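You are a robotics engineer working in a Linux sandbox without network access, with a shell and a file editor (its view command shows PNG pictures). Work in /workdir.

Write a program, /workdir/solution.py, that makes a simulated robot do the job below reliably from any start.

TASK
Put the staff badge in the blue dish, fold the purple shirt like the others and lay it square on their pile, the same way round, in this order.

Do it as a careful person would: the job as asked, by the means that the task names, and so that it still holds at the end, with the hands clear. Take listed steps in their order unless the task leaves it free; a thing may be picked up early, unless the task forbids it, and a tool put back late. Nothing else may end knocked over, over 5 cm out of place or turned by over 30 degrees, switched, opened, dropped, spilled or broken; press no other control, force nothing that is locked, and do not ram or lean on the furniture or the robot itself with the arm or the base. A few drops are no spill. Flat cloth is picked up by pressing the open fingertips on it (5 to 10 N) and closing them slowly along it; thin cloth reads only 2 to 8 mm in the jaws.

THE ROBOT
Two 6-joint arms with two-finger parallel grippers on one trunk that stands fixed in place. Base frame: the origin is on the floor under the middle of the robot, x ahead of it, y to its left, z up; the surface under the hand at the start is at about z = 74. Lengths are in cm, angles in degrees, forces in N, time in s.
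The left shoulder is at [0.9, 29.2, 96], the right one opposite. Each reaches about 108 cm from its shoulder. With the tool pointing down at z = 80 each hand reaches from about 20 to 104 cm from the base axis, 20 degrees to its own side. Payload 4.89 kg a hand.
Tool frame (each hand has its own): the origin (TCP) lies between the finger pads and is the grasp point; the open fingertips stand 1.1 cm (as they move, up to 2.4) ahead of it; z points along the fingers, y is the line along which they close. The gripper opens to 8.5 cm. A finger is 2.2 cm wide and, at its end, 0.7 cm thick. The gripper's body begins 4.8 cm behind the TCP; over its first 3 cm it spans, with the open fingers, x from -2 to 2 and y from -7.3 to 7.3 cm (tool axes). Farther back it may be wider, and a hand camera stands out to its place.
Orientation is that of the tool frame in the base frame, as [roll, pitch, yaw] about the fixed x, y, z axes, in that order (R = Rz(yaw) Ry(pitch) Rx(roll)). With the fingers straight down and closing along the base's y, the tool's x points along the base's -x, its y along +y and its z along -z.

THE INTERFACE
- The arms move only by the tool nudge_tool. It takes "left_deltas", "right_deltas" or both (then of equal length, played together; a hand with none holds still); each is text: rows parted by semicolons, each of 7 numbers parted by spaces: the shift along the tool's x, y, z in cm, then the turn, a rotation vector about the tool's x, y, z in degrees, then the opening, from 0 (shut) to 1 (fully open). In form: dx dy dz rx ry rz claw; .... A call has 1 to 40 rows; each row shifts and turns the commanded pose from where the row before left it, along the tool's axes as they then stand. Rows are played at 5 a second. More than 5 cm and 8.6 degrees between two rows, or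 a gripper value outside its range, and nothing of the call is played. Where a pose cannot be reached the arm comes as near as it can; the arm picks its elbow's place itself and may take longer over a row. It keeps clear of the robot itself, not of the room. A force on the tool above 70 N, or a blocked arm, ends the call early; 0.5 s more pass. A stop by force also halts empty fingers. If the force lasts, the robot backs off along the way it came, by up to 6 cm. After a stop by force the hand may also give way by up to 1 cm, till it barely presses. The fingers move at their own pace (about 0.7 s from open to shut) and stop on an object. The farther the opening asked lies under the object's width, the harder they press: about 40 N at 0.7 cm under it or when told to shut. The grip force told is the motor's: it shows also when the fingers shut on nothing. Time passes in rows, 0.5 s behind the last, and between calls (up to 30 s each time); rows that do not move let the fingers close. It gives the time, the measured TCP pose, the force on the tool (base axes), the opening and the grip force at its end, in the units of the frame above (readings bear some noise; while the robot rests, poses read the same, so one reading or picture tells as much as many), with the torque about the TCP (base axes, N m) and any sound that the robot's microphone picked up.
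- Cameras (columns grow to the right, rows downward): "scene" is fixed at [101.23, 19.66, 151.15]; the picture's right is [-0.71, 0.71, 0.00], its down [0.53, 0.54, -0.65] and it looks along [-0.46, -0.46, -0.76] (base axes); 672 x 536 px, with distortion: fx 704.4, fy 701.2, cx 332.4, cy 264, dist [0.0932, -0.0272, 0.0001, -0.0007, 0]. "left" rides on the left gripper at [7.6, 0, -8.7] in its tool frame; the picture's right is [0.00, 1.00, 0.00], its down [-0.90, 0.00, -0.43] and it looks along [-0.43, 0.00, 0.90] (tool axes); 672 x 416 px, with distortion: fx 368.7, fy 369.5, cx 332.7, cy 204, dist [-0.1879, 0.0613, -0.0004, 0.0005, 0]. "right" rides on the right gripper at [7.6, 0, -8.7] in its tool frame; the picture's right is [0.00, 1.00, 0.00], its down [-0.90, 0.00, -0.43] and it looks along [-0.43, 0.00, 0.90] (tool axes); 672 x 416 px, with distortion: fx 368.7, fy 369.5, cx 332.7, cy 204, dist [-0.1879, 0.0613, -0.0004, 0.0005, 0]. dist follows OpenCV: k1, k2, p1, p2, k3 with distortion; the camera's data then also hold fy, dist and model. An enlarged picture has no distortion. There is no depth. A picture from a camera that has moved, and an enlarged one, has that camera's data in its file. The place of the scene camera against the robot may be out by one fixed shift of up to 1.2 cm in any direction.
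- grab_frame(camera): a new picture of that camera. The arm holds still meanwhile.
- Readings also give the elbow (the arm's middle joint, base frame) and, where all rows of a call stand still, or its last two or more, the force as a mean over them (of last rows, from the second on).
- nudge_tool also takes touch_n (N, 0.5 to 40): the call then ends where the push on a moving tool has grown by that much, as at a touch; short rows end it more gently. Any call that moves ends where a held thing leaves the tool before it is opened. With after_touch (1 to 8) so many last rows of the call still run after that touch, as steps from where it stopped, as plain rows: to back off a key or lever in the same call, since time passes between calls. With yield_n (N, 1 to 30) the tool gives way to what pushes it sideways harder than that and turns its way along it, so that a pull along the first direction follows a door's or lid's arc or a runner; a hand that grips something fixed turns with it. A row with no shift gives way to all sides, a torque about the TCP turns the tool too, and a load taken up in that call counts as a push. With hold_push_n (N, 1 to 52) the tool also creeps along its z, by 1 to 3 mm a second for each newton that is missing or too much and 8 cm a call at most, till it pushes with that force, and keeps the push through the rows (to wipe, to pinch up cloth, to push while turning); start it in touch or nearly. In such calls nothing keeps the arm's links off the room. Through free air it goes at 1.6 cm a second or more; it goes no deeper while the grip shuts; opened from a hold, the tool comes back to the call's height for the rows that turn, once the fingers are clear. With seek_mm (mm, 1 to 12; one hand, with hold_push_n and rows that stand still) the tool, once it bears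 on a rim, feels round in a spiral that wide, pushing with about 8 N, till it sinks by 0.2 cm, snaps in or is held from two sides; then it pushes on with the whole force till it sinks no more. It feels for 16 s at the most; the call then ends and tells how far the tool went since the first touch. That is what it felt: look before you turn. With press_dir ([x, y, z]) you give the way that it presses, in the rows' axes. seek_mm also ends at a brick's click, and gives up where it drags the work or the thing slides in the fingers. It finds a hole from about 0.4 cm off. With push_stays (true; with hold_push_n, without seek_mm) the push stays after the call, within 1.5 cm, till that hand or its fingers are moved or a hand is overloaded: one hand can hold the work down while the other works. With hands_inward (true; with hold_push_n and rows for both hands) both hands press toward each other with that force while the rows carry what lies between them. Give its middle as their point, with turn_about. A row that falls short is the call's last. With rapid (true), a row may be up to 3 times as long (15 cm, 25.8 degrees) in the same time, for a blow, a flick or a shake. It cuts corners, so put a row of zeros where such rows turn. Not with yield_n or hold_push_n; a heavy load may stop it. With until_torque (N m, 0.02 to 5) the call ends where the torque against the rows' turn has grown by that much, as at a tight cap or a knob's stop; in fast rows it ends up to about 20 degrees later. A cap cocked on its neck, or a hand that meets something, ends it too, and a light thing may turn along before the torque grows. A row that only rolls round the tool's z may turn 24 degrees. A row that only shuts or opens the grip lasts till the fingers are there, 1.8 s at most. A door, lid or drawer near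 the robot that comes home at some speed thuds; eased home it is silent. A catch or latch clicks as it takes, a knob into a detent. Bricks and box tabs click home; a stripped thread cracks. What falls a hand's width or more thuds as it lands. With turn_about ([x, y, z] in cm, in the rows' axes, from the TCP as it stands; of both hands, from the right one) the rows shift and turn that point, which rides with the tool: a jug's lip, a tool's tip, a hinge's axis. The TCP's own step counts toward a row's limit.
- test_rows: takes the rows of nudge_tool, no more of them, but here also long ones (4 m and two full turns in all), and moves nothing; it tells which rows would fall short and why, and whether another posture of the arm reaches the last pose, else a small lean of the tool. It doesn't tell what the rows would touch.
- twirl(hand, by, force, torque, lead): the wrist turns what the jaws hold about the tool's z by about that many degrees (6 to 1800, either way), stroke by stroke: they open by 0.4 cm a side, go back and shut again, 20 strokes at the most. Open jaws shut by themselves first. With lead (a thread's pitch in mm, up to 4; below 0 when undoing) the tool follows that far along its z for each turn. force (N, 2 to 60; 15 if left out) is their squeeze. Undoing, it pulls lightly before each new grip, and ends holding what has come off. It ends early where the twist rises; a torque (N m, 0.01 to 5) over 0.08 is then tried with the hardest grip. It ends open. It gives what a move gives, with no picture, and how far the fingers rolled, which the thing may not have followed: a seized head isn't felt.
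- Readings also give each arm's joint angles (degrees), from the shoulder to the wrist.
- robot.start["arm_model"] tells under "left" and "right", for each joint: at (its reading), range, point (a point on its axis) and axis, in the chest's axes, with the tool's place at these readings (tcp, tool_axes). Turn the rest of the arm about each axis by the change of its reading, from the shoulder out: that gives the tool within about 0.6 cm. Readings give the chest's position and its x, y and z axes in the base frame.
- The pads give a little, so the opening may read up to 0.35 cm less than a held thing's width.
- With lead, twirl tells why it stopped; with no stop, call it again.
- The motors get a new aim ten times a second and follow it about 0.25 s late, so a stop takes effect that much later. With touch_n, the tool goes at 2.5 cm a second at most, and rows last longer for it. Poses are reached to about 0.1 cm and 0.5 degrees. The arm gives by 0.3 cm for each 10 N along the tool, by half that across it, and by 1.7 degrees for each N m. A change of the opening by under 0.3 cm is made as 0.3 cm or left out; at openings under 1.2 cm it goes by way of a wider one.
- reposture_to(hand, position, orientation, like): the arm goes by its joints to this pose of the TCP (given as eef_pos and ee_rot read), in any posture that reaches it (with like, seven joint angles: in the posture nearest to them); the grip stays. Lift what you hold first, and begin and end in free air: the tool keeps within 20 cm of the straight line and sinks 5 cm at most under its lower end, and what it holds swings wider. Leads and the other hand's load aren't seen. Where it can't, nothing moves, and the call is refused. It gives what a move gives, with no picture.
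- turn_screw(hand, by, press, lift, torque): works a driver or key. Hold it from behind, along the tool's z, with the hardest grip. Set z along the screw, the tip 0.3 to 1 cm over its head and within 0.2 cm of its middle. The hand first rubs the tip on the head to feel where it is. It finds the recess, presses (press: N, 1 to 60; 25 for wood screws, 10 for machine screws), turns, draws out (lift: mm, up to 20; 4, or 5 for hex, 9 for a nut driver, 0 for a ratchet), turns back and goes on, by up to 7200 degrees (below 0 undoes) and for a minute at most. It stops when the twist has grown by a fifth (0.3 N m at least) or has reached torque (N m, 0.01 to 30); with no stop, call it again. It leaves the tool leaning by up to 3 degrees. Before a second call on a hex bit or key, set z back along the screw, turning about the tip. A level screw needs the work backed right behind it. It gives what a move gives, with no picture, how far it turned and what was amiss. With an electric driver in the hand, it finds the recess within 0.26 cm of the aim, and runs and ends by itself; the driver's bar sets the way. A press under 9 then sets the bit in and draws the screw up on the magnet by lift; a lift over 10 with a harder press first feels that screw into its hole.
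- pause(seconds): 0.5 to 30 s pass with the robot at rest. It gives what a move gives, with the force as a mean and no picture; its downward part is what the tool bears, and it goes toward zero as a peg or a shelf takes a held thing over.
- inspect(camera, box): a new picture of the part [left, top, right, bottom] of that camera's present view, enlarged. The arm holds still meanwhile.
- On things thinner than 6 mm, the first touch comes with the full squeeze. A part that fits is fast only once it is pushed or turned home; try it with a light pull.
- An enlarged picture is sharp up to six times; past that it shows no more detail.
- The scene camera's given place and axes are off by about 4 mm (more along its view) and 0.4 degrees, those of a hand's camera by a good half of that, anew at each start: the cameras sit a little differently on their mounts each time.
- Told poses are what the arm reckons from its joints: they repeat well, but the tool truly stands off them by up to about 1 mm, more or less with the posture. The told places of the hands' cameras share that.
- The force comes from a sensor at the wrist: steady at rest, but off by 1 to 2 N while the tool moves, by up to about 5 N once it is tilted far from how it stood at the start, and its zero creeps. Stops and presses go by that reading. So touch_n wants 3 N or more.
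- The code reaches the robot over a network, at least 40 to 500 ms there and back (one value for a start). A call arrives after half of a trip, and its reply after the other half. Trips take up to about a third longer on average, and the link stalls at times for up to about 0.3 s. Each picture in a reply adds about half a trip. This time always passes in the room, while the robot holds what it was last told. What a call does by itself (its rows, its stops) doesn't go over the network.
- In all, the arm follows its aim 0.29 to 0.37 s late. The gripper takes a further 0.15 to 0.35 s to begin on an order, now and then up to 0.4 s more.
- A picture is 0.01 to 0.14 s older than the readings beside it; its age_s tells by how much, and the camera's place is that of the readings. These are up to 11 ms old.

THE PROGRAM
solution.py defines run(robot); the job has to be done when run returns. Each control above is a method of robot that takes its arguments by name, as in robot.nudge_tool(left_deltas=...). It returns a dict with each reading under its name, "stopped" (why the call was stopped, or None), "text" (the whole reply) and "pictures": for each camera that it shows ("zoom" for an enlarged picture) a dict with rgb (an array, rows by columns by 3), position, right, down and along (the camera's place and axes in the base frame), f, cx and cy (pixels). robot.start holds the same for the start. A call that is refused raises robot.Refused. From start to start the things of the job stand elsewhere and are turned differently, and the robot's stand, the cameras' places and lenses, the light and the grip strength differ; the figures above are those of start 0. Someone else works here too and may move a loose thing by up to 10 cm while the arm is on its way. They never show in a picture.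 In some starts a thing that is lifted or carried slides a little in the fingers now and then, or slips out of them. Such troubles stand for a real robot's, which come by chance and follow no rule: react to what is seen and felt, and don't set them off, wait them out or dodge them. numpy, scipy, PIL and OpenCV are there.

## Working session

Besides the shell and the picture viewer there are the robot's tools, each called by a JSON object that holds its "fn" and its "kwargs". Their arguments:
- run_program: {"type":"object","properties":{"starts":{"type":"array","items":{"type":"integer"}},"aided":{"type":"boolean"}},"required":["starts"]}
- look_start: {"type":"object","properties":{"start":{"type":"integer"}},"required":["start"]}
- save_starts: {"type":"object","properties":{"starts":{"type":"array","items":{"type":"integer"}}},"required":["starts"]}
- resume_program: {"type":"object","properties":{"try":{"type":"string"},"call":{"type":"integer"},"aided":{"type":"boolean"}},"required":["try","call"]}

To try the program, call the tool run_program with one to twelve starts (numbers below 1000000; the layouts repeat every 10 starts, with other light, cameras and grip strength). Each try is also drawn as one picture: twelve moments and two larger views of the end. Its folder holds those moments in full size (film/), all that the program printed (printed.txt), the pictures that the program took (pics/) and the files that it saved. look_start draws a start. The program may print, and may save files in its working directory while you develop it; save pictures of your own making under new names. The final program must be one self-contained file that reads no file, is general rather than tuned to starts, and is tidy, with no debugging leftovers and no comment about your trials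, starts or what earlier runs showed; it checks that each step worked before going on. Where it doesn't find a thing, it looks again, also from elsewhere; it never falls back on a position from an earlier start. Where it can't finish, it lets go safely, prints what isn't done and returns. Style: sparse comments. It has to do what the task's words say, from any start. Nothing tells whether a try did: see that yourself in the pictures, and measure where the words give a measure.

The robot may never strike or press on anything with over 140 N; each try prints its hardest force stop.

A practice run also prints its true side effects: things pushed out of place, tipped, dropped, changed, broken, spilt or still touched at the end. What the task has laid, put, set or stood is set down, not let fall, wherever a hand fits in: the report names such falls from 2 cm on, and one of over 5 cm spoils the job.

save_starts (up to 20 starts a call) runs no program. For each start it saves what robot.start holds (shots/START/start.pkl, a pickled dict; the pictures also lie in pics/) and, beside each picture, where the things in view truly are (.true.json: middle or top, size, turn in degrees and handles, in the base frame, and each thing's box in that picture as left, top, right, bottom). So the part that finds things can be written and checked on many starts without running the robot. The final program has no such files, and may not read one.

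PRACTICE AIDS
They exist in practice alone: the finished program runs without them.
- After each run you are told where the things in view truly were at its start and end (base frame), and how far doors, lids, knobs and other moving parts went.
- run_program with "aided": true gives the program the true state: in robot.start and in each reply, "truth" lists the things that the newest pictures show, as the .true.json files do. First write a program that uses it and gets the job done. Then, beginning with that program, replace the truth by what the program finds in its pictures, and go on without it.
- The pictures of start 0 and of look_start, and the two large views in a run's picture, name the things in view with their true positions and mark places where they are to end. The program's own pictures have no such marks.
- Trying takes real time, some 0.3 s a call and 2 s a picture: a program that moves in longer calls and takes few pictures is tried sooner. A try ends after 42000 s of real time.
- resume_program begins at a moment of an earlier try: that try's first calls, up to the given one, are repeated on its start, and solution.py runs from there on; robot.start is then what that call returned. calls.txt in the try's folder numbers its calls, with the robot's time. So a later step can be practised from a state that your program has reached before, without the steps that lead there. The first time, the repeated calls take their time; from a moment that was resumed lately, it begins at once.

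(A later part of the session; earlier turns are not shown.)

```bash
cd /workdir/dev; cat job.py
```

```text
SHIRT_LENGTH, SHIRT_WIDTH, CUFF_TO_HEM = 71.3, 47.6, 44.8
COLLAR_OUT = 10.6  # how far the collar hangs over the table's edge for the cross fold
HANG_AXIS = vec(66, -7)  # where the shirt is held up in the air
SLANT = 120  # the heading of the first side fold, which both arms can reach
GRIP_DEPTH, GRIP_SPAN = 4.2, 25.3  # the two pinches on that fold
CORNER_DEPTH = 6.0  # the pinch on the cross fold's corner
ALL_LAYERS = 0.58  # the jaws read at least this with every layer of the crease between them


def need(condition, otherwise):
    if not condition:
        raise Trouble(otherwise)


def first(candidates, score):
    """The first candidate that scores above zero, or else the best."""
    best, top = None, -math.inf
    for candidate in candidates:
        value = score(candidate)
        if value > 0:
            return candidate
        if value > top:
            best, top = candidate, value
    return best


def together(*paths):
    """Joins lists of legs so that they are played side by side."""
    return [{k: v for leg in legs for k, v in leg.items()} for legs in itertools.zip_longest(*paths, fillvalue={})]


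def drape(body, side):
    """The way of a held edge, as distances from its end and heights, that folds a hanging cloth under at body."""
    landing = 2 * body - side - 4
    return [(landing - 8, side + 15), (landing, side + 1), (body + 3, body + 3), (body - 2, body - 2.5),
            (16, 15.5), (9, 8.5), (4, 4.5), (0, 2.3)]


def within(inner, outer, slack):
    """Whether one rectangle lies inside another."""
    for axis, size in ((outer.yaw, outer.long), (outer.yaw + 90, outer.short)):
        a = math.radians(inner.yaw - axis)
        half = (inner.long * abs(math.cos(a)) + inner.short * abs(math.sin(a))) / 2
        if abs((inner.mid - outer.mid) @ along(axis)[:2]) + half > size / 2 + slack:
            return False
    return True


class Job(Rig):
    lane = None  # the y along which the shirt is spread

    def note(self, *what):
        pass

    def clear(self, hand, *poses):
        return min(margin(hand, pose, self.wall) for pose in poses)

    def lookout(self, hand, shift=0.0):
        y = SIDE[hand] * 21 + shift
        return (*aim(vec(52, y, 136), vec(88, y, 74)), JAW)

    def overhead(self, hand, x, y, height=50):
        """A view down on a spot of the table, from as near above it as the arm allows."""
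        views = (aim(vec(x - back, y, self.table + height), vec(x + 5, y, self.table)) for back in range(14, 42, 2))
        return (*first(views, lambda pose: self.clear(hand, pose) - 1), JAW)

    def survey(self):
        """Finds the pile, the table's limits and its height."""
        for shift in (0, 14, min(0, self.pos["right"][1] + 21) / 2):
            self.go({h: self.lookout(h, shift) for h in HANDS})
            pics = [self.look(h) for h in HANDS]
            piles, heaps = zip(*(find_garments(p, 74) for p in pics))
            pile = piles[0] or piles[1]
            heap = heaps[0] if heaps[1] is None else heaps[1]
            if pile and heap is not None:
                break
        else:
            raise Trouble("the pile or the loose shirt is not in sight")
        self.pile_top = match_height(pics, pile.mid, 11, np.arange(68, 90, 0.25))[0]
        v, top = find_table(pics[0], self.pile_top - 3, heap)
        free = v.depth(top) * (np.hypot(v.x - 6, v.y - 42) < 86) * (v.y < pile.mid[1]) * (v.y > heap[1])
        spot = vec(*v.best(free), self.pile_top + 0.5)
        self.go({"left": tips(spot + 8 * UP, down())}, {"left": tips(spot, down())})
        need(self.go({"left": tips(spot - 12 * UP, down())}, step=0.4, touch_n=4), "the table was not felt")
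        self.table = self.tip("left")[2] + 0.03 * self.force("left")[2]
        self.edge, end = table_limits(*find_table(pics[1], self.table, heap))
        self.wall = end - 0.3
        self.feel_edge(spot[1])
        self.go({"left": (self.pos["left"] + vec(-2, 0, 20),)}, {"left": self.overhead("left", *pile.mid, 54)})
        pic = self.look("left")
        self.pile_top = match_height([pics[0], pic], pile.mid, 11, self.pile_top + np.arange(-2, 2, 0.1))[0] + 0.1
        self.pile, self.pile_print = self.see_pile(pic, pile.mid)
        self.width_wanted, self.length_wanted = self.pile.short + 1.4, self.pile.long + 0.9
        self.beside_pile = self.pile.mid[1] - self.pile.short / 2 - 0.7
        self.heap = heap
        self.note("survey", self.table, self.edge, self.wall, self.pile_top, self.pile, heap)
        return pics

    def see_pile(self, pic, mid):
        """The pile's rectangle and its lettering."""
        v = TopView(pic, self.pile_top, around(mid, 30))
        blobs = v.blobs(v.cloth, 300)
        need(blobs, "the pile is not in sight")
        return v.squared(blobs[0]), find_print(v, blobs[0])

    def feel_edge(self, y):
        front = vec(self.edge - 4, y, self.table)
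        self.go({"left": (self.pos["left"] + 8 * UP,)}, *({"left": tips(front + z * UP, down())} for z in (8, -2)))
        need(self.go({"left": (self.pos["left"] + 6 * AHEAD,)}, step=0.3, touch_n=3.5), "the table's edge was not felt")
        self.note("edge", self.edge)
        self.edge = self.tip("left")[0] + 1.1
        self.go({"left": (self.pos["left"] - 1.5 * AHEAD,)})

    def bench(self):
        return (self.edge + 0.5, self.edge + 55), (self.wall, self.beside_pile)

    def near(self, point, half=17):
        (x0, x1), ys = around(point, half)
        return (max(x0, self.edge - 0.5), x1), ys

    def find_small_things(self, pics):
        """The badge and the dish; looks afresh, and from elsewhere, while one is missing."""
        badge = dish = None
        for shift in (None, 0, -8, 10):
            if shift is not None:
                self.go({"right": (self.pos["right"] + UP * max(0, self.table + 22 - self.pos["right"][2]),)},
                        {"right": self.lookout("right", max(shift, self.wall + 46))})
                pics = [self.look(c) for c in ("scene", "left", "right")]
            for pic in reversed(pics):
                badge = badge or find_badge(pic, self.table + 0.8, self.bench(), plain=bool(shift))
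                dish = dish or find_dish(pic, self.table, self.bench())
            if badge and dish:
                return badge, dish
        raise Trouble("the badge or the dish is not in sight")

    def over_dish(self, dish, lean):
        """The badge goes across the dish, the fingers leaning toward the wall to keep the wrist off it."""
        heading = (dish.yaw + 90) % 180 - 180
        at = vec(*dish.mid, self.table + 1.3)
        if lean > 0:
            options = [facing(heading, lean + more, 180) for more in (0, 4, 8, 12)]
        else:
            options = [facing(heading, more - lean) for more in (0, 4, 8)]
        return first((tips(at, r, 3.4) for r in options), lambda pose: self.clear("right", pose))

    def badge_grip(self, badge, dish):
        """A leaning grip that suits both the badge and the dish."""
        def pose(lean, heading):
            return tips(vec(*badge.mid, self.table + 0.95), facing(heading, abs(lean), 180 * (lean > 0)), 3.4)

        options = [(sign * lean, badge.yaw + half) for sign in (1, -1) for lean in (30, 36, 20) for half in (0, 180)]
        lean, heading = first(options, lambda o: min(
            self.clear("right", pose(*o), gaze(pose(*o)[1], vec(*badge.mid, self.table), 27)),
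            1 + self.clear("right", self.over_dish(dish, o[0])) - 10 * abs(
                abs(self.over_dish(dish, o[0])[1][2, 2]) - math.cos(math.radians(o[0])))))
        return pose(lean, heading), lean

    def close_look(self, finder, z, thing, pose, rise=0.2):
        """Looks at a thing from near, and follows it if it has been moved."""
        for _ in range(3):
            view = gaze(pose(thing)[1], vec(*thing.mid, self.table), 27, rise)
            if self.go({"right": view}):
                return None, None
            pic = self.look("right")
            seen = finder(pic, z, self.near(thing.mid))
            if seen is None or np.linalg.norm(seen.mid - thing.mid) < 3:
                return seen, pic
            thing = seen
        return None, None

    def take_badge(self, badge, dish):
        self.go({"right": (*gaze(self.badge_grip(badge, dish)[0][1], vec(*badge.mid, self.table), 27), 6.5)})
        badge, _ = self.close_look(lambda *a: find_badge(*a) or find_badge(*a, plain=True), self.table + 0.9, badge,
                                   lambda b: self.badge_grip(b, dish)[0])
        if badge is None:
            return None
        (p, r, _), lean = self.badge_grip(badge, dish)
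        self.note("badge", badge, lean)
        self.go({"right": (p + 8 * UP, r, 5.8 if within(badge, dish, 3) else 6.5)}, {"right": (p + 2.5 * UP,)})
        if self.go({"right": (p,)}, step=0.5, touch_n=7) and self.pos["right"][2] > p[2] + 1.2:
            return None
        self.go({"right": (None, None, 0.8)})
        return lean if 1.2 < self.width("right") < 4.2 else None

    def put_badge(self, dish, lean):
        """Gives the dish once the badge has been let go in it."""
        def held():
            return self.pos["right"] + self.rot["right"][:, 2] * reach(3.4)

        r = self.over_dish(dish, lean)[1]
        lane = vec(min(held()[0], self.edge + 10), (held()[1] + dish.mid[1]) / 2, self.table + 10)
        if self.go({"right": (self.pos["right"] + 5 * UP,), "step": 2.5}, {"right": tips(lane, r, 3.4)[:2]}):
            return None
        seen, pic = self.close_look(find_dish, self.table, dish, lambda d: self.over_dish(d, lean), 0.29)
        if seen is None and self.width("right") > 1.2:
            sightings = (find_dish(self.look(c), self.table, self.bench()) for c in ("left", "scene"))
            seen = next(filter(None, sightings), None)
            seen = dish if seen is None or np.linalg.norm(seen.mid - dish.mid) < 2.5 else seen
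        if self.width("right") < 1.2:
            return None
        p, r, _ = self.over_dish(seen, lean)
        if pic:
            way, top = along(seen.yaw + 90), held() + 0.65 * UP
            p = p - way * np.clip((find_band(pic, top) - top) @ way, -1.5, 1.5)
        self.note("dish", seen, p)
        if self.go({"right": (p + 7 * UP, r)}, {"right": (p + 2.4 * UP,)}):
            return None
        self.go({"right": (p - UP,)}, step=0.4, touch_n=4)
        self.go({"right": (None, None, self.width("right") + 1.2)})
        self.go({"right": (self.pos["right"] + 4 * UP,), "step": 2},
                {"right": (*gaze(r, vec(*seen.mid, self.table), 27), JAW)})
        return seen

    def release_badge(self):
        if self.asked["right"] < 1 and 2.2 < self.width("right") < 4.2:
            self.go({"right": (self.pos["right"] - 25 * UP,)}, step=0.7, touch_n=5)
        self.go({"right": (None, None, 6.5)})

    def stow_badge(self):
        pics = self.survey()
        for _ in range(6):
            badge, self.dish = self.find_small_things(pics)
            lean = self.take_badge(badge, self.dish)
            dish = self.put_badge(self.dish, lean) if lean else None
            pics = []
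            if dish:
                pic = self.look("right")
                self.dish = find_dish(pic, self.table, self.near(dish.mid)) or dish
                badge = find_badge(pic, self.table + 1.3, self.near(dish.mid), plain=True)
                self.note("placed", badge, self.dish)
                if badge and within(badge, self.dish, -0.2):
                    return
            else:
                self.release_badge()
        raise Trouble("the badge would not stay in the dish")

    def holding(self, *hands):
        return all(0.06 < self.width(h) < 2.2 for h in hands)

    def carry(self, *legs, step=4.5, most=14):
        """Moves with the cloth in both hands, and makes sure that it stays there."""
        stopped = self.go(*legs, step=step, most=most)
        need(not stopped and self.holding(*HANDS), "the shirt slipped or snagged")

    def pinch(self, grips, opening=4.5):
        """Presses open fingertips on cloth and shuts them; grips maps a hand to a spot and an orientation."""
        low = {h: tips(vec(*spot, self.table + 0.3), r, opening) for h, (spot, r) in grips.items()}
        self.go(*({h: (p - back * r[:, 2], r, w) for h, (p, r, w) in low.items()} for back in (12, 3)))
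        self.go(low, step=0.5, touch_n=11)
        self.go({h: (self.pos[h] + 0.15 * UP, None, 0.0) for h in grips})
        return self.holding(*grips)

    def see_cloth(self, hand, z, box):
        """A view from above and the largest piece of cloth in it; looks from elsewhere if there is none."""
        for shift in (None, vec(-4, 0, 6), vec(0, -SIDE[hand] * 8, 0)):
            if shift is not None:
                self.go({hand: (self.pos[hand] + shift,)})
            v = TopView(self.look(hand), z, box)
            blobs = v.blobs(v.opened(v.cloth, 0.5), 150)
            if blobs:
                return v, blobs[0]
        raise Trouble("the shirt is not in sight")

    def pick_shirt(self):
        self.go({"right": (self.pos["right"] + vec(0, 6, 6), None, JAW)},
                {"right": self.overhead("right", self.heap[0] - 3, max(self.heap[1] + 8, self.wall + 26))})
        v, blob = self.see_cloth("right", self.table + 1.5, self.bench())
        spots = find_lobes(v, blob)
        if not spots:
            return False
        spot = spots[0] + 2.0 * unit(spots[0] - v.points(blob).mean(0))
        self.note("lobes", spots, spot)
        self.go({"left": self.watch(30)})
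        return self.pinch({"right": (spot, down(0, 12))})

    def watch(self, bearing):
        """The left hand's view of the hanging shirt."""
        r = facing(-bearing, 60)
        return vec(*HANG_AXIS, self.table + 43) - 38 * along(-bearing) - r @ CAM_AT, r, JAW

    def hang(self, twist):
        """Lifts the shirt clear and gives the ends that hang lowest."""
        top = tips(vec(*HANG_AXIS, self.table + 96), facing(20 + twist, 90))
        stopped = self.go({"right": top, "left": self.watch(104)}, {"rows": 3}, most=14)
        need(not stopped and self.holding("right"), "the shirt slipped or snagged")
        pics = [self.look("left")]
        for bearing in (82, 60):
            self.go({"left": self.watch(bearing)})
            pics.append(self.look("left"))
        ends = hanging_ends(pics, HANG_AXIS)
        self.note("tips", ends)
        return ends

    def catch(self, end):
        """Takes a hanging end in the air, one finger going between it and the rest."""
        r, across = facing(end.heading, 60), along(end.heading + 90)
        p = end.point + 3.6 * UP + 0.7 * along(end.heading)
        self.go({"left": (p - 11 * r[:, 2] - 8 * along(end.heading), r, JAW)},
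                {"left": (p - 11 * r[:, 2] - 2 * along(end.heading),)})
        v = SideView(self.look("left"), end.point, end.heading)
        i = min(v.ends(), key=lambda k: np.linalg.norm(v.point(k) - end.point), default=None)
        if i is not None and np.linalg.norm(v.point(i) - end.point) < 4:
< truncated lines 305-469 >
...n (48, 38)), at(fold + 4.5, panel + 4),
                   *(at(fold - panel + lag(z), z) for z in (panel - 2, 14, 7, 1.8)), step=3.5)
        self.note("hem laid")
        self.let_go(HANDS)

    def reaching(self, hand, point, r, opening=0.0, toward=None):
        """The fingertips at a point, leaned from orientation r as far as the arm's reach needs."""
        if toward is None:
            toward = math.degrees(math.atan2(point[1] - SIDE[hand] * 42, point[0] - 6))
        return first((tips(point, turn(along(toward - 90), lean) @ r, opening) for lean in range(0, 60, 3)),
                     lambda pose: self.clear(hand, pose) - 0.8)

    def spread(self):
        return (self.edge - 1, self.edge + 48), (self.lane - 30, self.beside_pile - 1.2)

    def flat_shirt(self, origin, heading):
        """The points of the shirt on the table, as distances from an origin along a heading and to its left."""
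        v, blob = self.see_cloth("right", self.table + 1.2, self.spread())
        return offsets(v.points(blob), origin, heading)

    def rim_pinch(self, hand, rim, inward, depth, yaw, tilt, toward=None):
        """The pose for a pinch across the cloth's rim, the outer fingertip pressing on the table."""
        opening = (depth + 1.0) / math.cos(math.radians(tilt))
        spot = vec(*rim[:2], self.table) + (depth - 1.0) / 2 * along(inward)
        r = self.reaching(hand, spot + UP, down(yaw, tilt, inward), opening, toward)[1]
        return tips(spot + UP * (1.1 * abs(r[2, 0]) + opening / 2 * abs(r[2, 1]) - 0.2), r, opening)

    def press(self, poses):
        for h, pose in poses.items():
            self.go({h: pose}, step=0.5, touch_n=12)
        self.note("pressed")

    def take_side(self):
        """The left hand hooks the left shoulder, the right hand pinches the corner behind it."""
        def hook():
            return self.hook("left", self.lane + out, self.overhang(pic, self.lane + out), 90)

        pic = self.front_pictures(["left"])["left"]
        # The shoulder slopes up behind the hem; it is hooked where enough of it still hangs over.
        out = np.clip(min(u + (self.overhang(pic, self.lane + u) - 4.5) / 0.6 for u in range(13, 18)), 16, 21)
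        self.note("overhangs", [self.overhang(pic, self.lane + u) for u in (0, 4, 7, 10, 14, 17, 20, 23, 26)], out)
        self.go({"left": (self.pos["left"] + vec(0, 16, 0),)})
        self.go({"right": self.overhead("right", self.fold - 14, self.lane + 10, 42)})
        s, t = self.flat_shirt(vec(self.fold, self.lane), 0)
        fold = np.median([s[abs(t - u) < 1].max(initial=-99) for u in range(-8, 9, 2)]) - 0.2
        need(abs(fold) < 4, "the cross fold is out of place")
        rim = np.median([t[abs(s - fold + d) < 0.3].max(initial=0) for d in (1.5, 2, 2.6, 3.2, 4)])
        need(18 < rim < 29, "the doubled shirt does not lie straight")
        # The corner is often pleated; the inner finger goes past the pleat.
        inner = self.lane + rim - CORNER_DEPTH
        corner = vec(self.fold + fold - 2.4, min(self.lane + rim, self.beside_pile - 3.1))
        p, r, opening = pose = self.rim_pinch("right", corner, -90, corner[1] - inner, 0, 4, 0)
        self.note("rim", rim, self.fold + fold - self.edge)
        self.go(*together([{"right": (p + 12 * UP, r, opening)}, {"right": (p + 3 * UP,)}], hook()))
        self.note("hooked")
        if self.width("left") < 0.32:
            self.let_go(["left"], 6.0)
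            out -= 2
            self.go(*hook())
        self.press({"right": pose})
        self.sweep(["right"], -LEFT)
        self.note("corner")
        need(self.holding(*HANDS), "the side could not be taken")
        return {"left": out - 1.65, "right": inner - self.lane - 0.4}

    def fold_on_table(self, grips):
        """Drapes the shirt chest up from one side, the other side folded under; gives the crease's middle."""
        span = (self.tip("right") - self.tip("left"))[0] - 0.3
        start, held = (self.tip("left") + self.tip("right")) / 2, dict(self.rot)
        mean = grip = np.mean(list(grips.values()))
        crease = vec(self.edge + 18, self.beside_pile - 12.5, self.table) - span / 2 * along(SLANT)

        def both(mid, heading=SLANT, roll=90, pull=UP):
            spots = {h: mid + SIDE[h] * span / 2 * along(heading) + pull * (grips[h] - mean) * roll / 90 for h in HANDS}
            return {"left": tips(spots["left"], turn(UP, heading - 180) @ held["left"] @ turn(UP, roll)),
                    "right": self.reaching("right", spots["right"], down(heading - 180))}

        lift = [{"left": (self.pos["left"] + vec(0, -1, 5), held["left"] @ turn(UP, 30)),
                 "right": (self.pos["right"] + vec(0, -1, 5),)},
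                both(start + vec(0, -7, 20), 170, 75), both(vec(*start[:2], self.table) + vec(0, -12, 40), 150)]
        guesses = []
        for tolerance in (1.3, 1.5, 2.0, math.inf):
            body = grip + self.width_wanted / 2 + 5.6
            path = [crease + (body - 2.4 - u) * along(SLANT + 90) + z * UP
                    for u, z in drape(body, grip + SHIRT_WIDTH / 2)]
            legs = [both(p) for p in path[:4]] + [both(p, pull=unit(p - crease)) for p in path[4:-1]]
            self.carry(*lift, legs[0], {"rows": 2}, step=4, most=6)
            self.note("side hang")
            self.carry(*legs[1:], step=3, most=8)
            error = self.fold_error(crease)
            self.note("side laid", grip, error)
            if abs(error) < tolerance:
                break
            guesses.append(grip - 0.8 * error)
            grip, lift = np.clip(np.mean(guesses), mean - 4, mean + 4), legs[4:2:-1]
        self.let_go(HANDS, 3.5, 11)
        return crease

    def fold_error(self, crease):
        """How much farther the lettering ends from the crease than on the pile; zero where that can't be seen."""
        v = TopView(self.look("scene"), self.table + 0.8, self.spread())
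        blobs = v.blobs(v.opened(v.cloth, 0.5), 150)
        letters = find_print(v, blobs[0]) if blobs else None
        if letters is None or self.pile_print is None:
            return 0.0
        at, ends = offsets(letters, crease, SLANT)
        rim, limit = (t[abs(s - np.median(at)) < 2].min(initial=99)
                      for s, t in (offsets(v.points(mask), crease, SLANT) for mask in (blobs[0], v.seen)))
        if rim < limit + 0.6 or abs(np.median(at)) > 9:
            return 0.0
        wanted = (self.width_wanted - np.ptp(self.pile_print @ along(self.pile.yaw + 90)[:2])) / 2 + 1.2
        self.note("gap", ends.min() - rim, wanted, rim)
        return ends.min() - rim - wanted

    def sweep(self, hands, inward):
        """Shuts the jaws while each hand follows its outer finger, so that the inner one keeps the layers pinned."""
        for rest, rows in ((0.35, 4), (0.0, 2)):
            leg = {"rows": rows}
            for h in hands:
                old, new = self.asked[h], self.asked[h] * rest
                back = max(0.1, reach(new) - reach(old) - 0.25)
                leg[h] = self.pos[h] - back * self.rot[h][:, 2] + (old - new) / 2 * inward, None, new
            self.go(leg)
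        self.go({}, {h: (self.pos[h] + 1.2 * UP,) for h in hands})

    def follow_pile(self):
        """Looks at the pile again, which may have been moved meanwhile."""
        self.go({"left": (self.pos["left"] + vec(0, 0, 16),), "right": (self.pos["right"] + vec(5, -3, 16),)},
                {"left": self.overhead("left", *self.pile.mid, 54)})
        pile, letters = self.see_pile(self.look("left"), self.pile.mid)
        if abs(pile.long - self.pile.long) + abs(pile.short - self.pile.short) < 1.5:
            self.pile, self.pile_print = pile, letters

    def take_crease(self, mid):
        """Pinches both ends of the crease that lies about a point; gives the grips' depths and the shirt's length."""
        inward = along(SLANT + 90)
        self.go({"left": self.overhead("left", self.edge, self.beside_pile + 22, 42),
                 "right": self.overhead("right", mid[0], mid[1] + 2, 44)})
        s, t = self.flat_shirt(mid, SLANT)

        def rim(at):
            return np.median([t[abs(s - at - d) < 0.3].min(initial=99) for d in (-1, -0.5, 0, 0.5, 1)])

        fold = np.median([s[abs(t - rim(-6) - d) < 0.4].min(initial=99) for d in range(3, 9)])
        spots = {"right": fold + 2.4, "left": fold + 2.4 + GRIP_SPAN}
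        self.note("laid", fold, [rim(fold + d) for d in (2.4, 8, 14, 20, 26, 30, 33)], [s[abs(t - rim(10) - d) < 0.5].max(initial=0) - fold for d in (1, 3, 5, 7, 9, 14, 21)])
        self.note("cross", [s[abs(t - rim(-6) - d) < 0.4].min(initial=99) for d in (3, 6, 10, 14, 18, 22)])
        need(all(abs(rim(at)) < 7 for at in spots.values()), "the side fold is out of place")
        # Where the crease bulges out, its inner layers lie farther in.
        depths = {h: np.clip(rim(spots["right"]) - rim(at) + 1.8, GRIP_DEPTH, 6) for h, at in spots.items()}
        thin = HANDS
        for again in (False, True):
            if again:
                self.go({h: (self.pos[h] - 3 * inward, None, 6.0) for h in thin} | {"rows": 4})
                depths.update({h: depths[h] + 1.3 for h in thin})
            poses = {h: self.rim_pinch(h, mid + spots[h] * along(SLANT) + rim(spots[h]) * inward,
                                       SLANT + 90, depths[h], SLANT, 8) for h in thin}
            self.go({h: (p + vec(0, 0, 6) if again else p + vec(-3, 0, 14), r, w) for h, (p, r, w) in poses.items()},
                    {h: (p + 4 * UP,) for h, (p, _, _) in poses.items()})
            self.press(poses)
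            self.sweep(thin, inward)
            self.note("crease", depths)
            thin = [h for h in thin if self.width(h) < ALL_LAYERS]
            if not thin:
                break
        need(self.holding(*HANDS), "the crease could not be taken")
        shoulder = s[abs(t - rim(spots["left"]) - 2) < 0.5].max(initial=0) - fold
        self.note("shoulder", shoulder)
        return depths, np.clip(shoulder + 0.6, self.pile.long - 2, self.pile.long + 2)

    def fold_on_pile(self, depths, length):
        """Swings the shirt round by its crease and drapes it on the pile, which makes the second side fold."""
        pile, width, held = self.pile, self.width_wanted, GRIP_DEPTH - 1.1
        span = (self.tip("left") - self.tip("right")) @ along(SLANT) - 0.5
        start, inward, back = (self.tip("left") + self.tip("right")) / 2, along(pile.yaw + 90), along(SLANT + 90)
        ahead = along(pile.yaw)
        end = vec(*pile.mid, self.pile_top) + (span / 2 + 1.6 - length / 2) * ahead - (width / 2 - held) * inward
        body = width - held + 0.65

        def both(mid, heading, *tilts, slack=-UP):
            spots = {h: mid + SIDE[h] * span / 2 * along(heading) + 0.6 * (depths[h] - GRIP_DEPTH) * slack
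                     for h in HANDS}
            return {h: self.reaching(h, spots[h], down(heading, tilt, heading + 90)) for h, tilt in zip(HANDS, tilts)}

        # The flap lands a little toward the collar, which keeps it off the pile's front edge.
        path = [(end + u * inward + z * UP + 2.1 * min(1, (z - 2) / 22) * ahead,
                 unit(max(0, body - z) * inward - z * UP))
                for u, z in drape(body, (width + SHIRT_WIDTH) / 2 - held - 1.4)]
        tilts = [(-10, 40), (-10, 45), (-5, 45), (5, 45), (15, 50), (25, 55), (30, 55)]
        rise = start + 14 * back + 36 * UP
        top = vec(*rise[:2], path[0][0][2])
        self.carry({h: (self.pos[h] + 2 * back + 5 * UP,) for h in HANDS}, step=3.5)
        self.note("raised")
        self.carry(both(start + 8 * back + 20 * UP, SLANT, 0, 0), both(rise, SLANT - 10, 0, 5), step=3.5, most=5)
        self.note("lifted")
        self.carry(*(both(top + (path[0][0] - top) * f ** 2, SLANT + f * (pile.yaw - SLANT), -10 * f, 35 * f)
                     for f in (0.3, 0.55, 0.8, 1)), {"rows": 2}, step=4, most=5)
        self.note("swung")
        self.carry(*(both(p, pile.yaw, *tilt, slack=slack) for (p, slack), tilt in zip(path[1:], tilts)),
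                   step=2.5, most=5)
        self.note("draped")
        self.leave_pile(inward)

    def leave_pile(self, inward):
        p, r = dict(self.pos), dict(self.rot)

        def away(back, aside, up):
            shift = vec(-up / 2, 0, up) - aside * inward
            return {h: self.reaching(h, p[h] + (reach(2.6) - back) * r[h][:, 2] + shift, r[h], 2.6) for h in HANDS}

        self.go({h: (p[h] + 0.6 * UP, None, 2.6) for h in HANDS}, {"rows": 2},
                away(1, 1, 0.6) | {"rows": 3}, away(2.5, 4, 0) | {"rows": 3}, most=5)
        self.go(away(3, 7, 12))

    def check_pile(self):
        self.go({"right": tips(vec(self.edge - 2, self.lane - 10, self.table + 30), down(), JAW),
                 "left": self.overhead("left", *self.pile.mid, 52)})
        v, blob = self.see_cloth("left", self.pile_top + 2, around(self.pile.mid, 26))
        self.note("top", v.box(blob), v.squared(blob), self.pile)
        s, t = np.abs(offsets(v.points(blob), self.pile.mid, self.pile.yaw)).max(1)
        need(max(s - self.pile.long / 2, t - self.pile.short / 2) < 2.5, "it does not lie square on the pile")
        if self.pile_print is not None:
            letters = find_print(v, blob)
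            need(letters is not None and np.linalg.norm(letters.mean(0) - self.pile_print.mean(0)) < 4.5,
                 "it does not lie the same way round")

    def fold_shirt(self):
        self.choose_lane(2.5)
        self.take_cuffs()
        self.lay_hem()
        self.choose_lane()
        self.lay_face_down(self.take_hem())
        self.crease = self.fold_on_table(self.take_side())

    def stack_shirt(self):
        self.follow_pile()
        self.fold_on_pile(*self.take_crease(self.crease))
        self.check_pile()

    def set_down(self):
        """Lowers what the hands still hold onto the table, lets go and draws back."""
        high = [h for h in HANDS if self.lane is not None and self.holding(h) and self.tip(h)[2] > self.table + 10]
        if high:
            spots = {h: vec(self.edge + 20, self.lane + SIDE[h] * 13, self.table) for h in high}
            self.go(*({h: self.reaching(h, p + z * UP, down()) for h, p in spots.items()} for z in (35, 8)), most=6)
        self.release_badge()
        self.let_go(HANDS, 6.0)
        self.go({h: (self.pos[h] + UP * max(0, self.robot.start[h + "_eef_pos"][2] - self.pos[h][2]),) for h in HANDS})


def run(robot):
    job = Job(robot)
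    steps = {"putting the badge in the dish": job.stow_badge, "folding the shirt": job.fold_shirt,
             "laying it on the pile": job.stack_shirt}
    for i, step in enumerate(steps.values()):
        try:
            step()
        except (Trouble, robot.Refused, IndexError, ValueError) as trouble:
            print("Not done: %s (%s)." % ("; ".join(list(steps)[i:]), trouble))
            with contextlib.suppress(robot.Refused):
                job.set_down()
            return
    print("Done.")
```

```bash
cd /workdir/dev; sed -n 300,475p job.py
```

```text
        self.go({"left": (p - 11 * r[:, 2] - 8 * along(end.heading), r, JAW)},
                {"left": (p - 11 * r[:, 2] - 2 * along(end.heading),)})
        v = SideView(self.look("left"), end.point, end.heading)
        i = min(v.ends(), key=lambda k: np.linalg.norm(v.point(k) - end.point), default=None)
        if i is not None and np.linalg.norm(v.point(i) - end.point) < 4:
            sides = np.clip(v.s[v.lobe(i, 3.0)], v.s[i] - 3.2, v.s[i] + 3.2)
            out = np.sign((end.point[:2] - HANG_AXIS) @ across[:2])
            p = p + across * out * max(sides.mean() * out, (sides * out).min() + JAW / 2 - 0.9)
            self.note("catch", v.point(i), sides, p)
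        self.go({"left": (p - 7 * r[:, 2],)}, {"left": (p,)}, step=3)
        self.go({"left": (p + 0.4 * r[:, 2], None, 0.0)}, {"rows": 4})
        return self.holding("left")

    def half_span(self):
        return (self.tip("left")[1] - self.tip("right")[1]) / 2

    def pair(self, x, z, half, rots, drop=0.0, **leg):
        """A leg for both hands side by side; z counts from the table, and the left is lower by drop."""
        mid = vec(x, self.lane, self.table + z)
        return {h: tips(mid + SIDE[h] * vec(0, half, -drop / 2), rots[h]) for h in HANDS} | leg

    def leaning(self, lean, spots, roll=0.0):
        """Both hands leaned ahead, each turned aside as far as the given places need."""
        def score(hand, r):
            return self.clear(hand, *(self.pair(*spot, dict.fromkeys(HANDS, r))[hand] for spot in spots))

        return {h: first((facing(heading, lean, -SIDE[h] * roll) for heading in (0, -10, -20, 10, -30, -40, 20)),
                         lambda r: score(h, r)) for h in HANDS}

    def choose_lane(self, shift=0.0):
        a = math.radians(self.dish.yaw)
        dish = self.dish.mid[1] + (self.dish.long * abs(math.sin(a)) + self.dish.short * abs(math.cos(a))) / 2
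        self.lane = self.beside_pile - np.clip((self.beside_pile - dish) / 2 + 1.5, 27.2, 29) + shift

    def lower_hem(self):
        """Spreads the cuffs and lowers the shirt in front of the table; tells whether its hem hangs there."""
        e = self.edge
        rots = self.leaning(55, [(e - 8, 41, 36), (e + 18, 30, 36), (e + 12, 60, 37)])
        if self.go(self.pair(e + 12, 60, 30, rots), most=14) or not self.holding(*HANDS):
            return False
        self.go(self.pair(e + 12, 60, 38, rots), step=0.4, touch_n=3.5)
        half = self.half_span() - 0.8
        self.note("span", 2 * half)
        self.carry(self.pair(e - 4, 58, half, rots), self.pair(e - 8, 56, half, rots, step=2),
                   self.pair(e - 8, CUFF_TO_HEM, half, rots, step=3))
        self.note("hem down")
        if may_hang(self.look("scene"), vec(e - 8, self.lane, self.table + 5)):
            return True
        self.carry(self.pair(e - 8, 58, half, rots))
        return False

    def take_cuffs(self):
        """Hangs the shirt from one cuff and catches the other, until it hangs open from both."""
        need(any(self.pick_shirt() for _ in range(3)), "the shirt could not be picked up")
        self.note("picked")
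        self.go({"right": (self.pos["right"] + vec(-5, 0, 35), facing(20, 30)), "left": self.watch(80)}, most=14)
        self.note("up")
        for twist in (0, -20, -35, 15, -20):
            ends = self.hang(twist)
            lobes = [e for e in ends[1:] if e.point[2] < ends[0].point[2] + 15]
            if not lobes:
                continue
            if self.catch(max(lobes, key=lambda e: np.linalg.norm((e.point - ends[0].point)[:2]))):
                caught = {h: (self.pos[h], self.rot[h]) for h in HANDS}
                if self.lower_hem():
                    return
                self.go(caught, most=14)
            self.let_go(["left"], JAW, 14)
        raise Trouble("the shirt could not be spread by its cuffs")

    def lay_hem(self):
        """From the cuffs: lays the hem over the front edge and drops the rest behind it."""
        e, half, rots = self.edge, self.half_span(), dict(self.rot)
        low = self.leaning(45, [(e + 31, 7, 19), (e + 32.5, 22, half - 1)])
        self.carry(self.pair(e + 5, CUFF_TO_HEM, half, rots), self.pair(e + 19, 36.5, half, rots),
                   self.pair(e + 32.5, 25, half - 1, low), self.pair(e + 31, 7, 19, low), step=3.5)
        self.go({h: (self.pos[h] + 0.5 * UP, None, 5.0) for h in HANDS},
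                {h: (self.pos[h] + 2 * UP,) for h in HANDS} | {"rows": 3},
                {h: (self.pos[h] + vec(-6, 0, 16),) for h in HANDS})

    def front_pictures(self, hands):
        targets = {h: vec(self.edge, self.lane + SIDE[h] * 15, self.table) for h in hands}
        self.go({h: (*aim(t + vec(-24, SIDE[h] * 5, 26), t, -SIDE[h] * LEFT), JAW) for h, t in targets.items()})
        return {h: self.look(h) for h in hands}

    def lip(self, pic):
        return SideView(pic, vec(self.edge - 1.5, self.lane), 0, (self.table - 25, self.table))

    def overhang(self, pic, y):
        """How much cloth hangs over the front edge at y; below zero where it ends short of the edge."""
        v = self.lip(pic)
        hang = self.table + 0.6 - np.median(v.low[abs(self.lane + v.s - y) < 1.2])
        if hang < 1.0:
            top = TopView(pic, self.table, ((self.edge - 2, self.edge + 12), (y - 1, y + 1)))
            hang = self.edge - top.x[top.cloth].min(initial=self.edge + 12)
        return hang

    def hem_corners(self, hands):
        """For each hand the y of a spot inside its hem corner, and the overhang there."""
        corners = {}
        for h, pic in self.front_pictures(hands).items():
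            v = self.lip(pic)
            end = (SIDE[h] * v.s[v.low < self.table - 0.6]).max(initial=0)
            y = self.lane + SIDE[h] * ((end if end > 17 else 22) - 3)
            corners[h] = y, self.overhang(pic, y)
        return corners

    def shift_hem(self, corners):
        """Pulls hem corners along the table until a finger's length hangs over the edge."""
        self.go({h: (self.pos[h] + vec(8, 0, 4),) for h in corners})
        self.pinch({h: (vec(self.edge + 3 - min(hang, 0), y), down()) for h, (y, hang) in corners.items()}, 4.0)
        self.go({h: (self.pos[h] + UP,) for h in corners},
                {h: (self.pos[h] + vec(hang - 4.2, 0, 1),) for h, (_, hang) in corners.items()}, step=2)
        self.let_go(corners)

    def let_go(self, hands, opening=3.0, back=8.0):
        self.go({h: (self.pos[h] - 0.3 * self.rot[h][:, 2], None, opening) for h in hands},
                {**{h: (self.pos[h] - 1.2 * self.rot[h][:, 2],) for h in hands}, "rows": 3},
                {h: (self.pos[h] - back * self.rot[h][:, 2],) for h in hands})

    def hook(self, hand, y, hang, roll):
        """Legs that hook one finger under cloth that hangs over the edge and lift it as the jaws shut."""
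        def poses(r):
            normal = r[:, 1] * np.sign(r[2, 1])
            deep = np.clip(hang + 1.3, 4.2, JAW * normal[2] - 0.6)
            face = -0.6 - 1.1 * abs(r[0, 0])
            lower = [(-6, 3, JAW), (-5, -deep, JAW), (face + 1.9, -deep, JAW), (face + 1.7, -3.9, JAW),
                     (face, -3.0, JAW), (face, -1.2, JAW / 2), (face, 0.4, 0)]
            return [tips(vec(self.edge + x, y, self.table + z) + normal * w / 2, r, w) for x, z, w in lower]

        options = (facing(heading, lean, roll) for lean in (70, 65, 60, 55) for heading in (0, -10, -20, -30, -40, -50))
        path = first(map(poses, options), lambda p: self.clear(hand, *p))
        paces = ({}, {}, {"step": 3}, {"step": 1.5}, {"rows": 2}, {"rows": 3}, {"rows": 3})
        return [{hand: pose, **pace} for pose, pace in zip(path, paces)] + [{"rows": 3}]

    def take_hem(self):
        """Gives how far inside the hem each hand holds it."""
        for tries_left in range(4, -1, -1):
            corners = self.hem_corners(HANDS)
            self.note("hem", corners)
            hangs = [hang for _, hang in corners.values()]
            need(min(hangs) > -10 and max(hangs) < 16, "the hem does not lie at the table's edge")
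            if min(hangs) < 1.6 or max(hangs) > (6.5 if tries_left > 2 else 7.2):
                self.shift_hem(corners)
                continue
            stopped = self.go(*together(*(self.hook(h, *c, -SIDE[h] * 90) for h, c in corners.items())))
            self.note("edge grasp")
            if not stopped and self.holding(*HANDS):
                return vec(*hangs) - 0.6
            self.let_go(HANDS, 6.0, 12)
        raise Trouble("the hem could not be taken")

    def lay_face_down(self, depths):
        """From the hem: lays the shirt chest down, the shoulders over the front edge, and folds the hem up to them."""
        e, half, drop = self.edge, self.half_span(), 0.5 * (depths[0] - depths[1]) + 0.3
        length = SHIRT_LENGTH - depths.mean() - COLLAR_OUT
        self.fold = fold = e - COLLAR_OUT + self.length_wanted
        panel = e + length - fold - 4.4
        high = (e - 6, length), (e + 4, 68), (fold + 4.5, panel + 4), (e + 24, 46)
        rots = self.leaning(60, [(x, z, half) for x, z in high], 90)
        low = self.leaning(55, [(fold - panel, 2, half), (fold - 8, 14, half)], 90)

        def at(x, z, **leg):
            return self.pair(x, z, half, low if z < 16 else rots, drop * (z > 2), **leg)

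        self.carry({h: (self.pos[h] + vec(1, 0, 8),) for h in HANDS}, at(e + 10, 30), at(e + 4, 68))
        self.note("hem hang")
        self.carry(at(e - 6, 66, step=2.5), at(e - 6, length - 1, step=3), at(e + 5, length - 1), step=3.5)
        self.note("edge contact")
        self.carry(*(at(e + length - lag(z, 7), z) for z in (48, 38)), at(fold + 4.5, panel + 4),
                   *(at(fold - panel + lag(z), z) for z in (panel - 2, 14, 7, 1.8)), step=3.5)
        self.note("hem laid")
        self.let_go(HANDS)

    def reaching(self, hand, point, r, opening=0.0, toward=None):
        """The fingertips at a point, leaned from orientation r as far as the arm's reach needs."""
```

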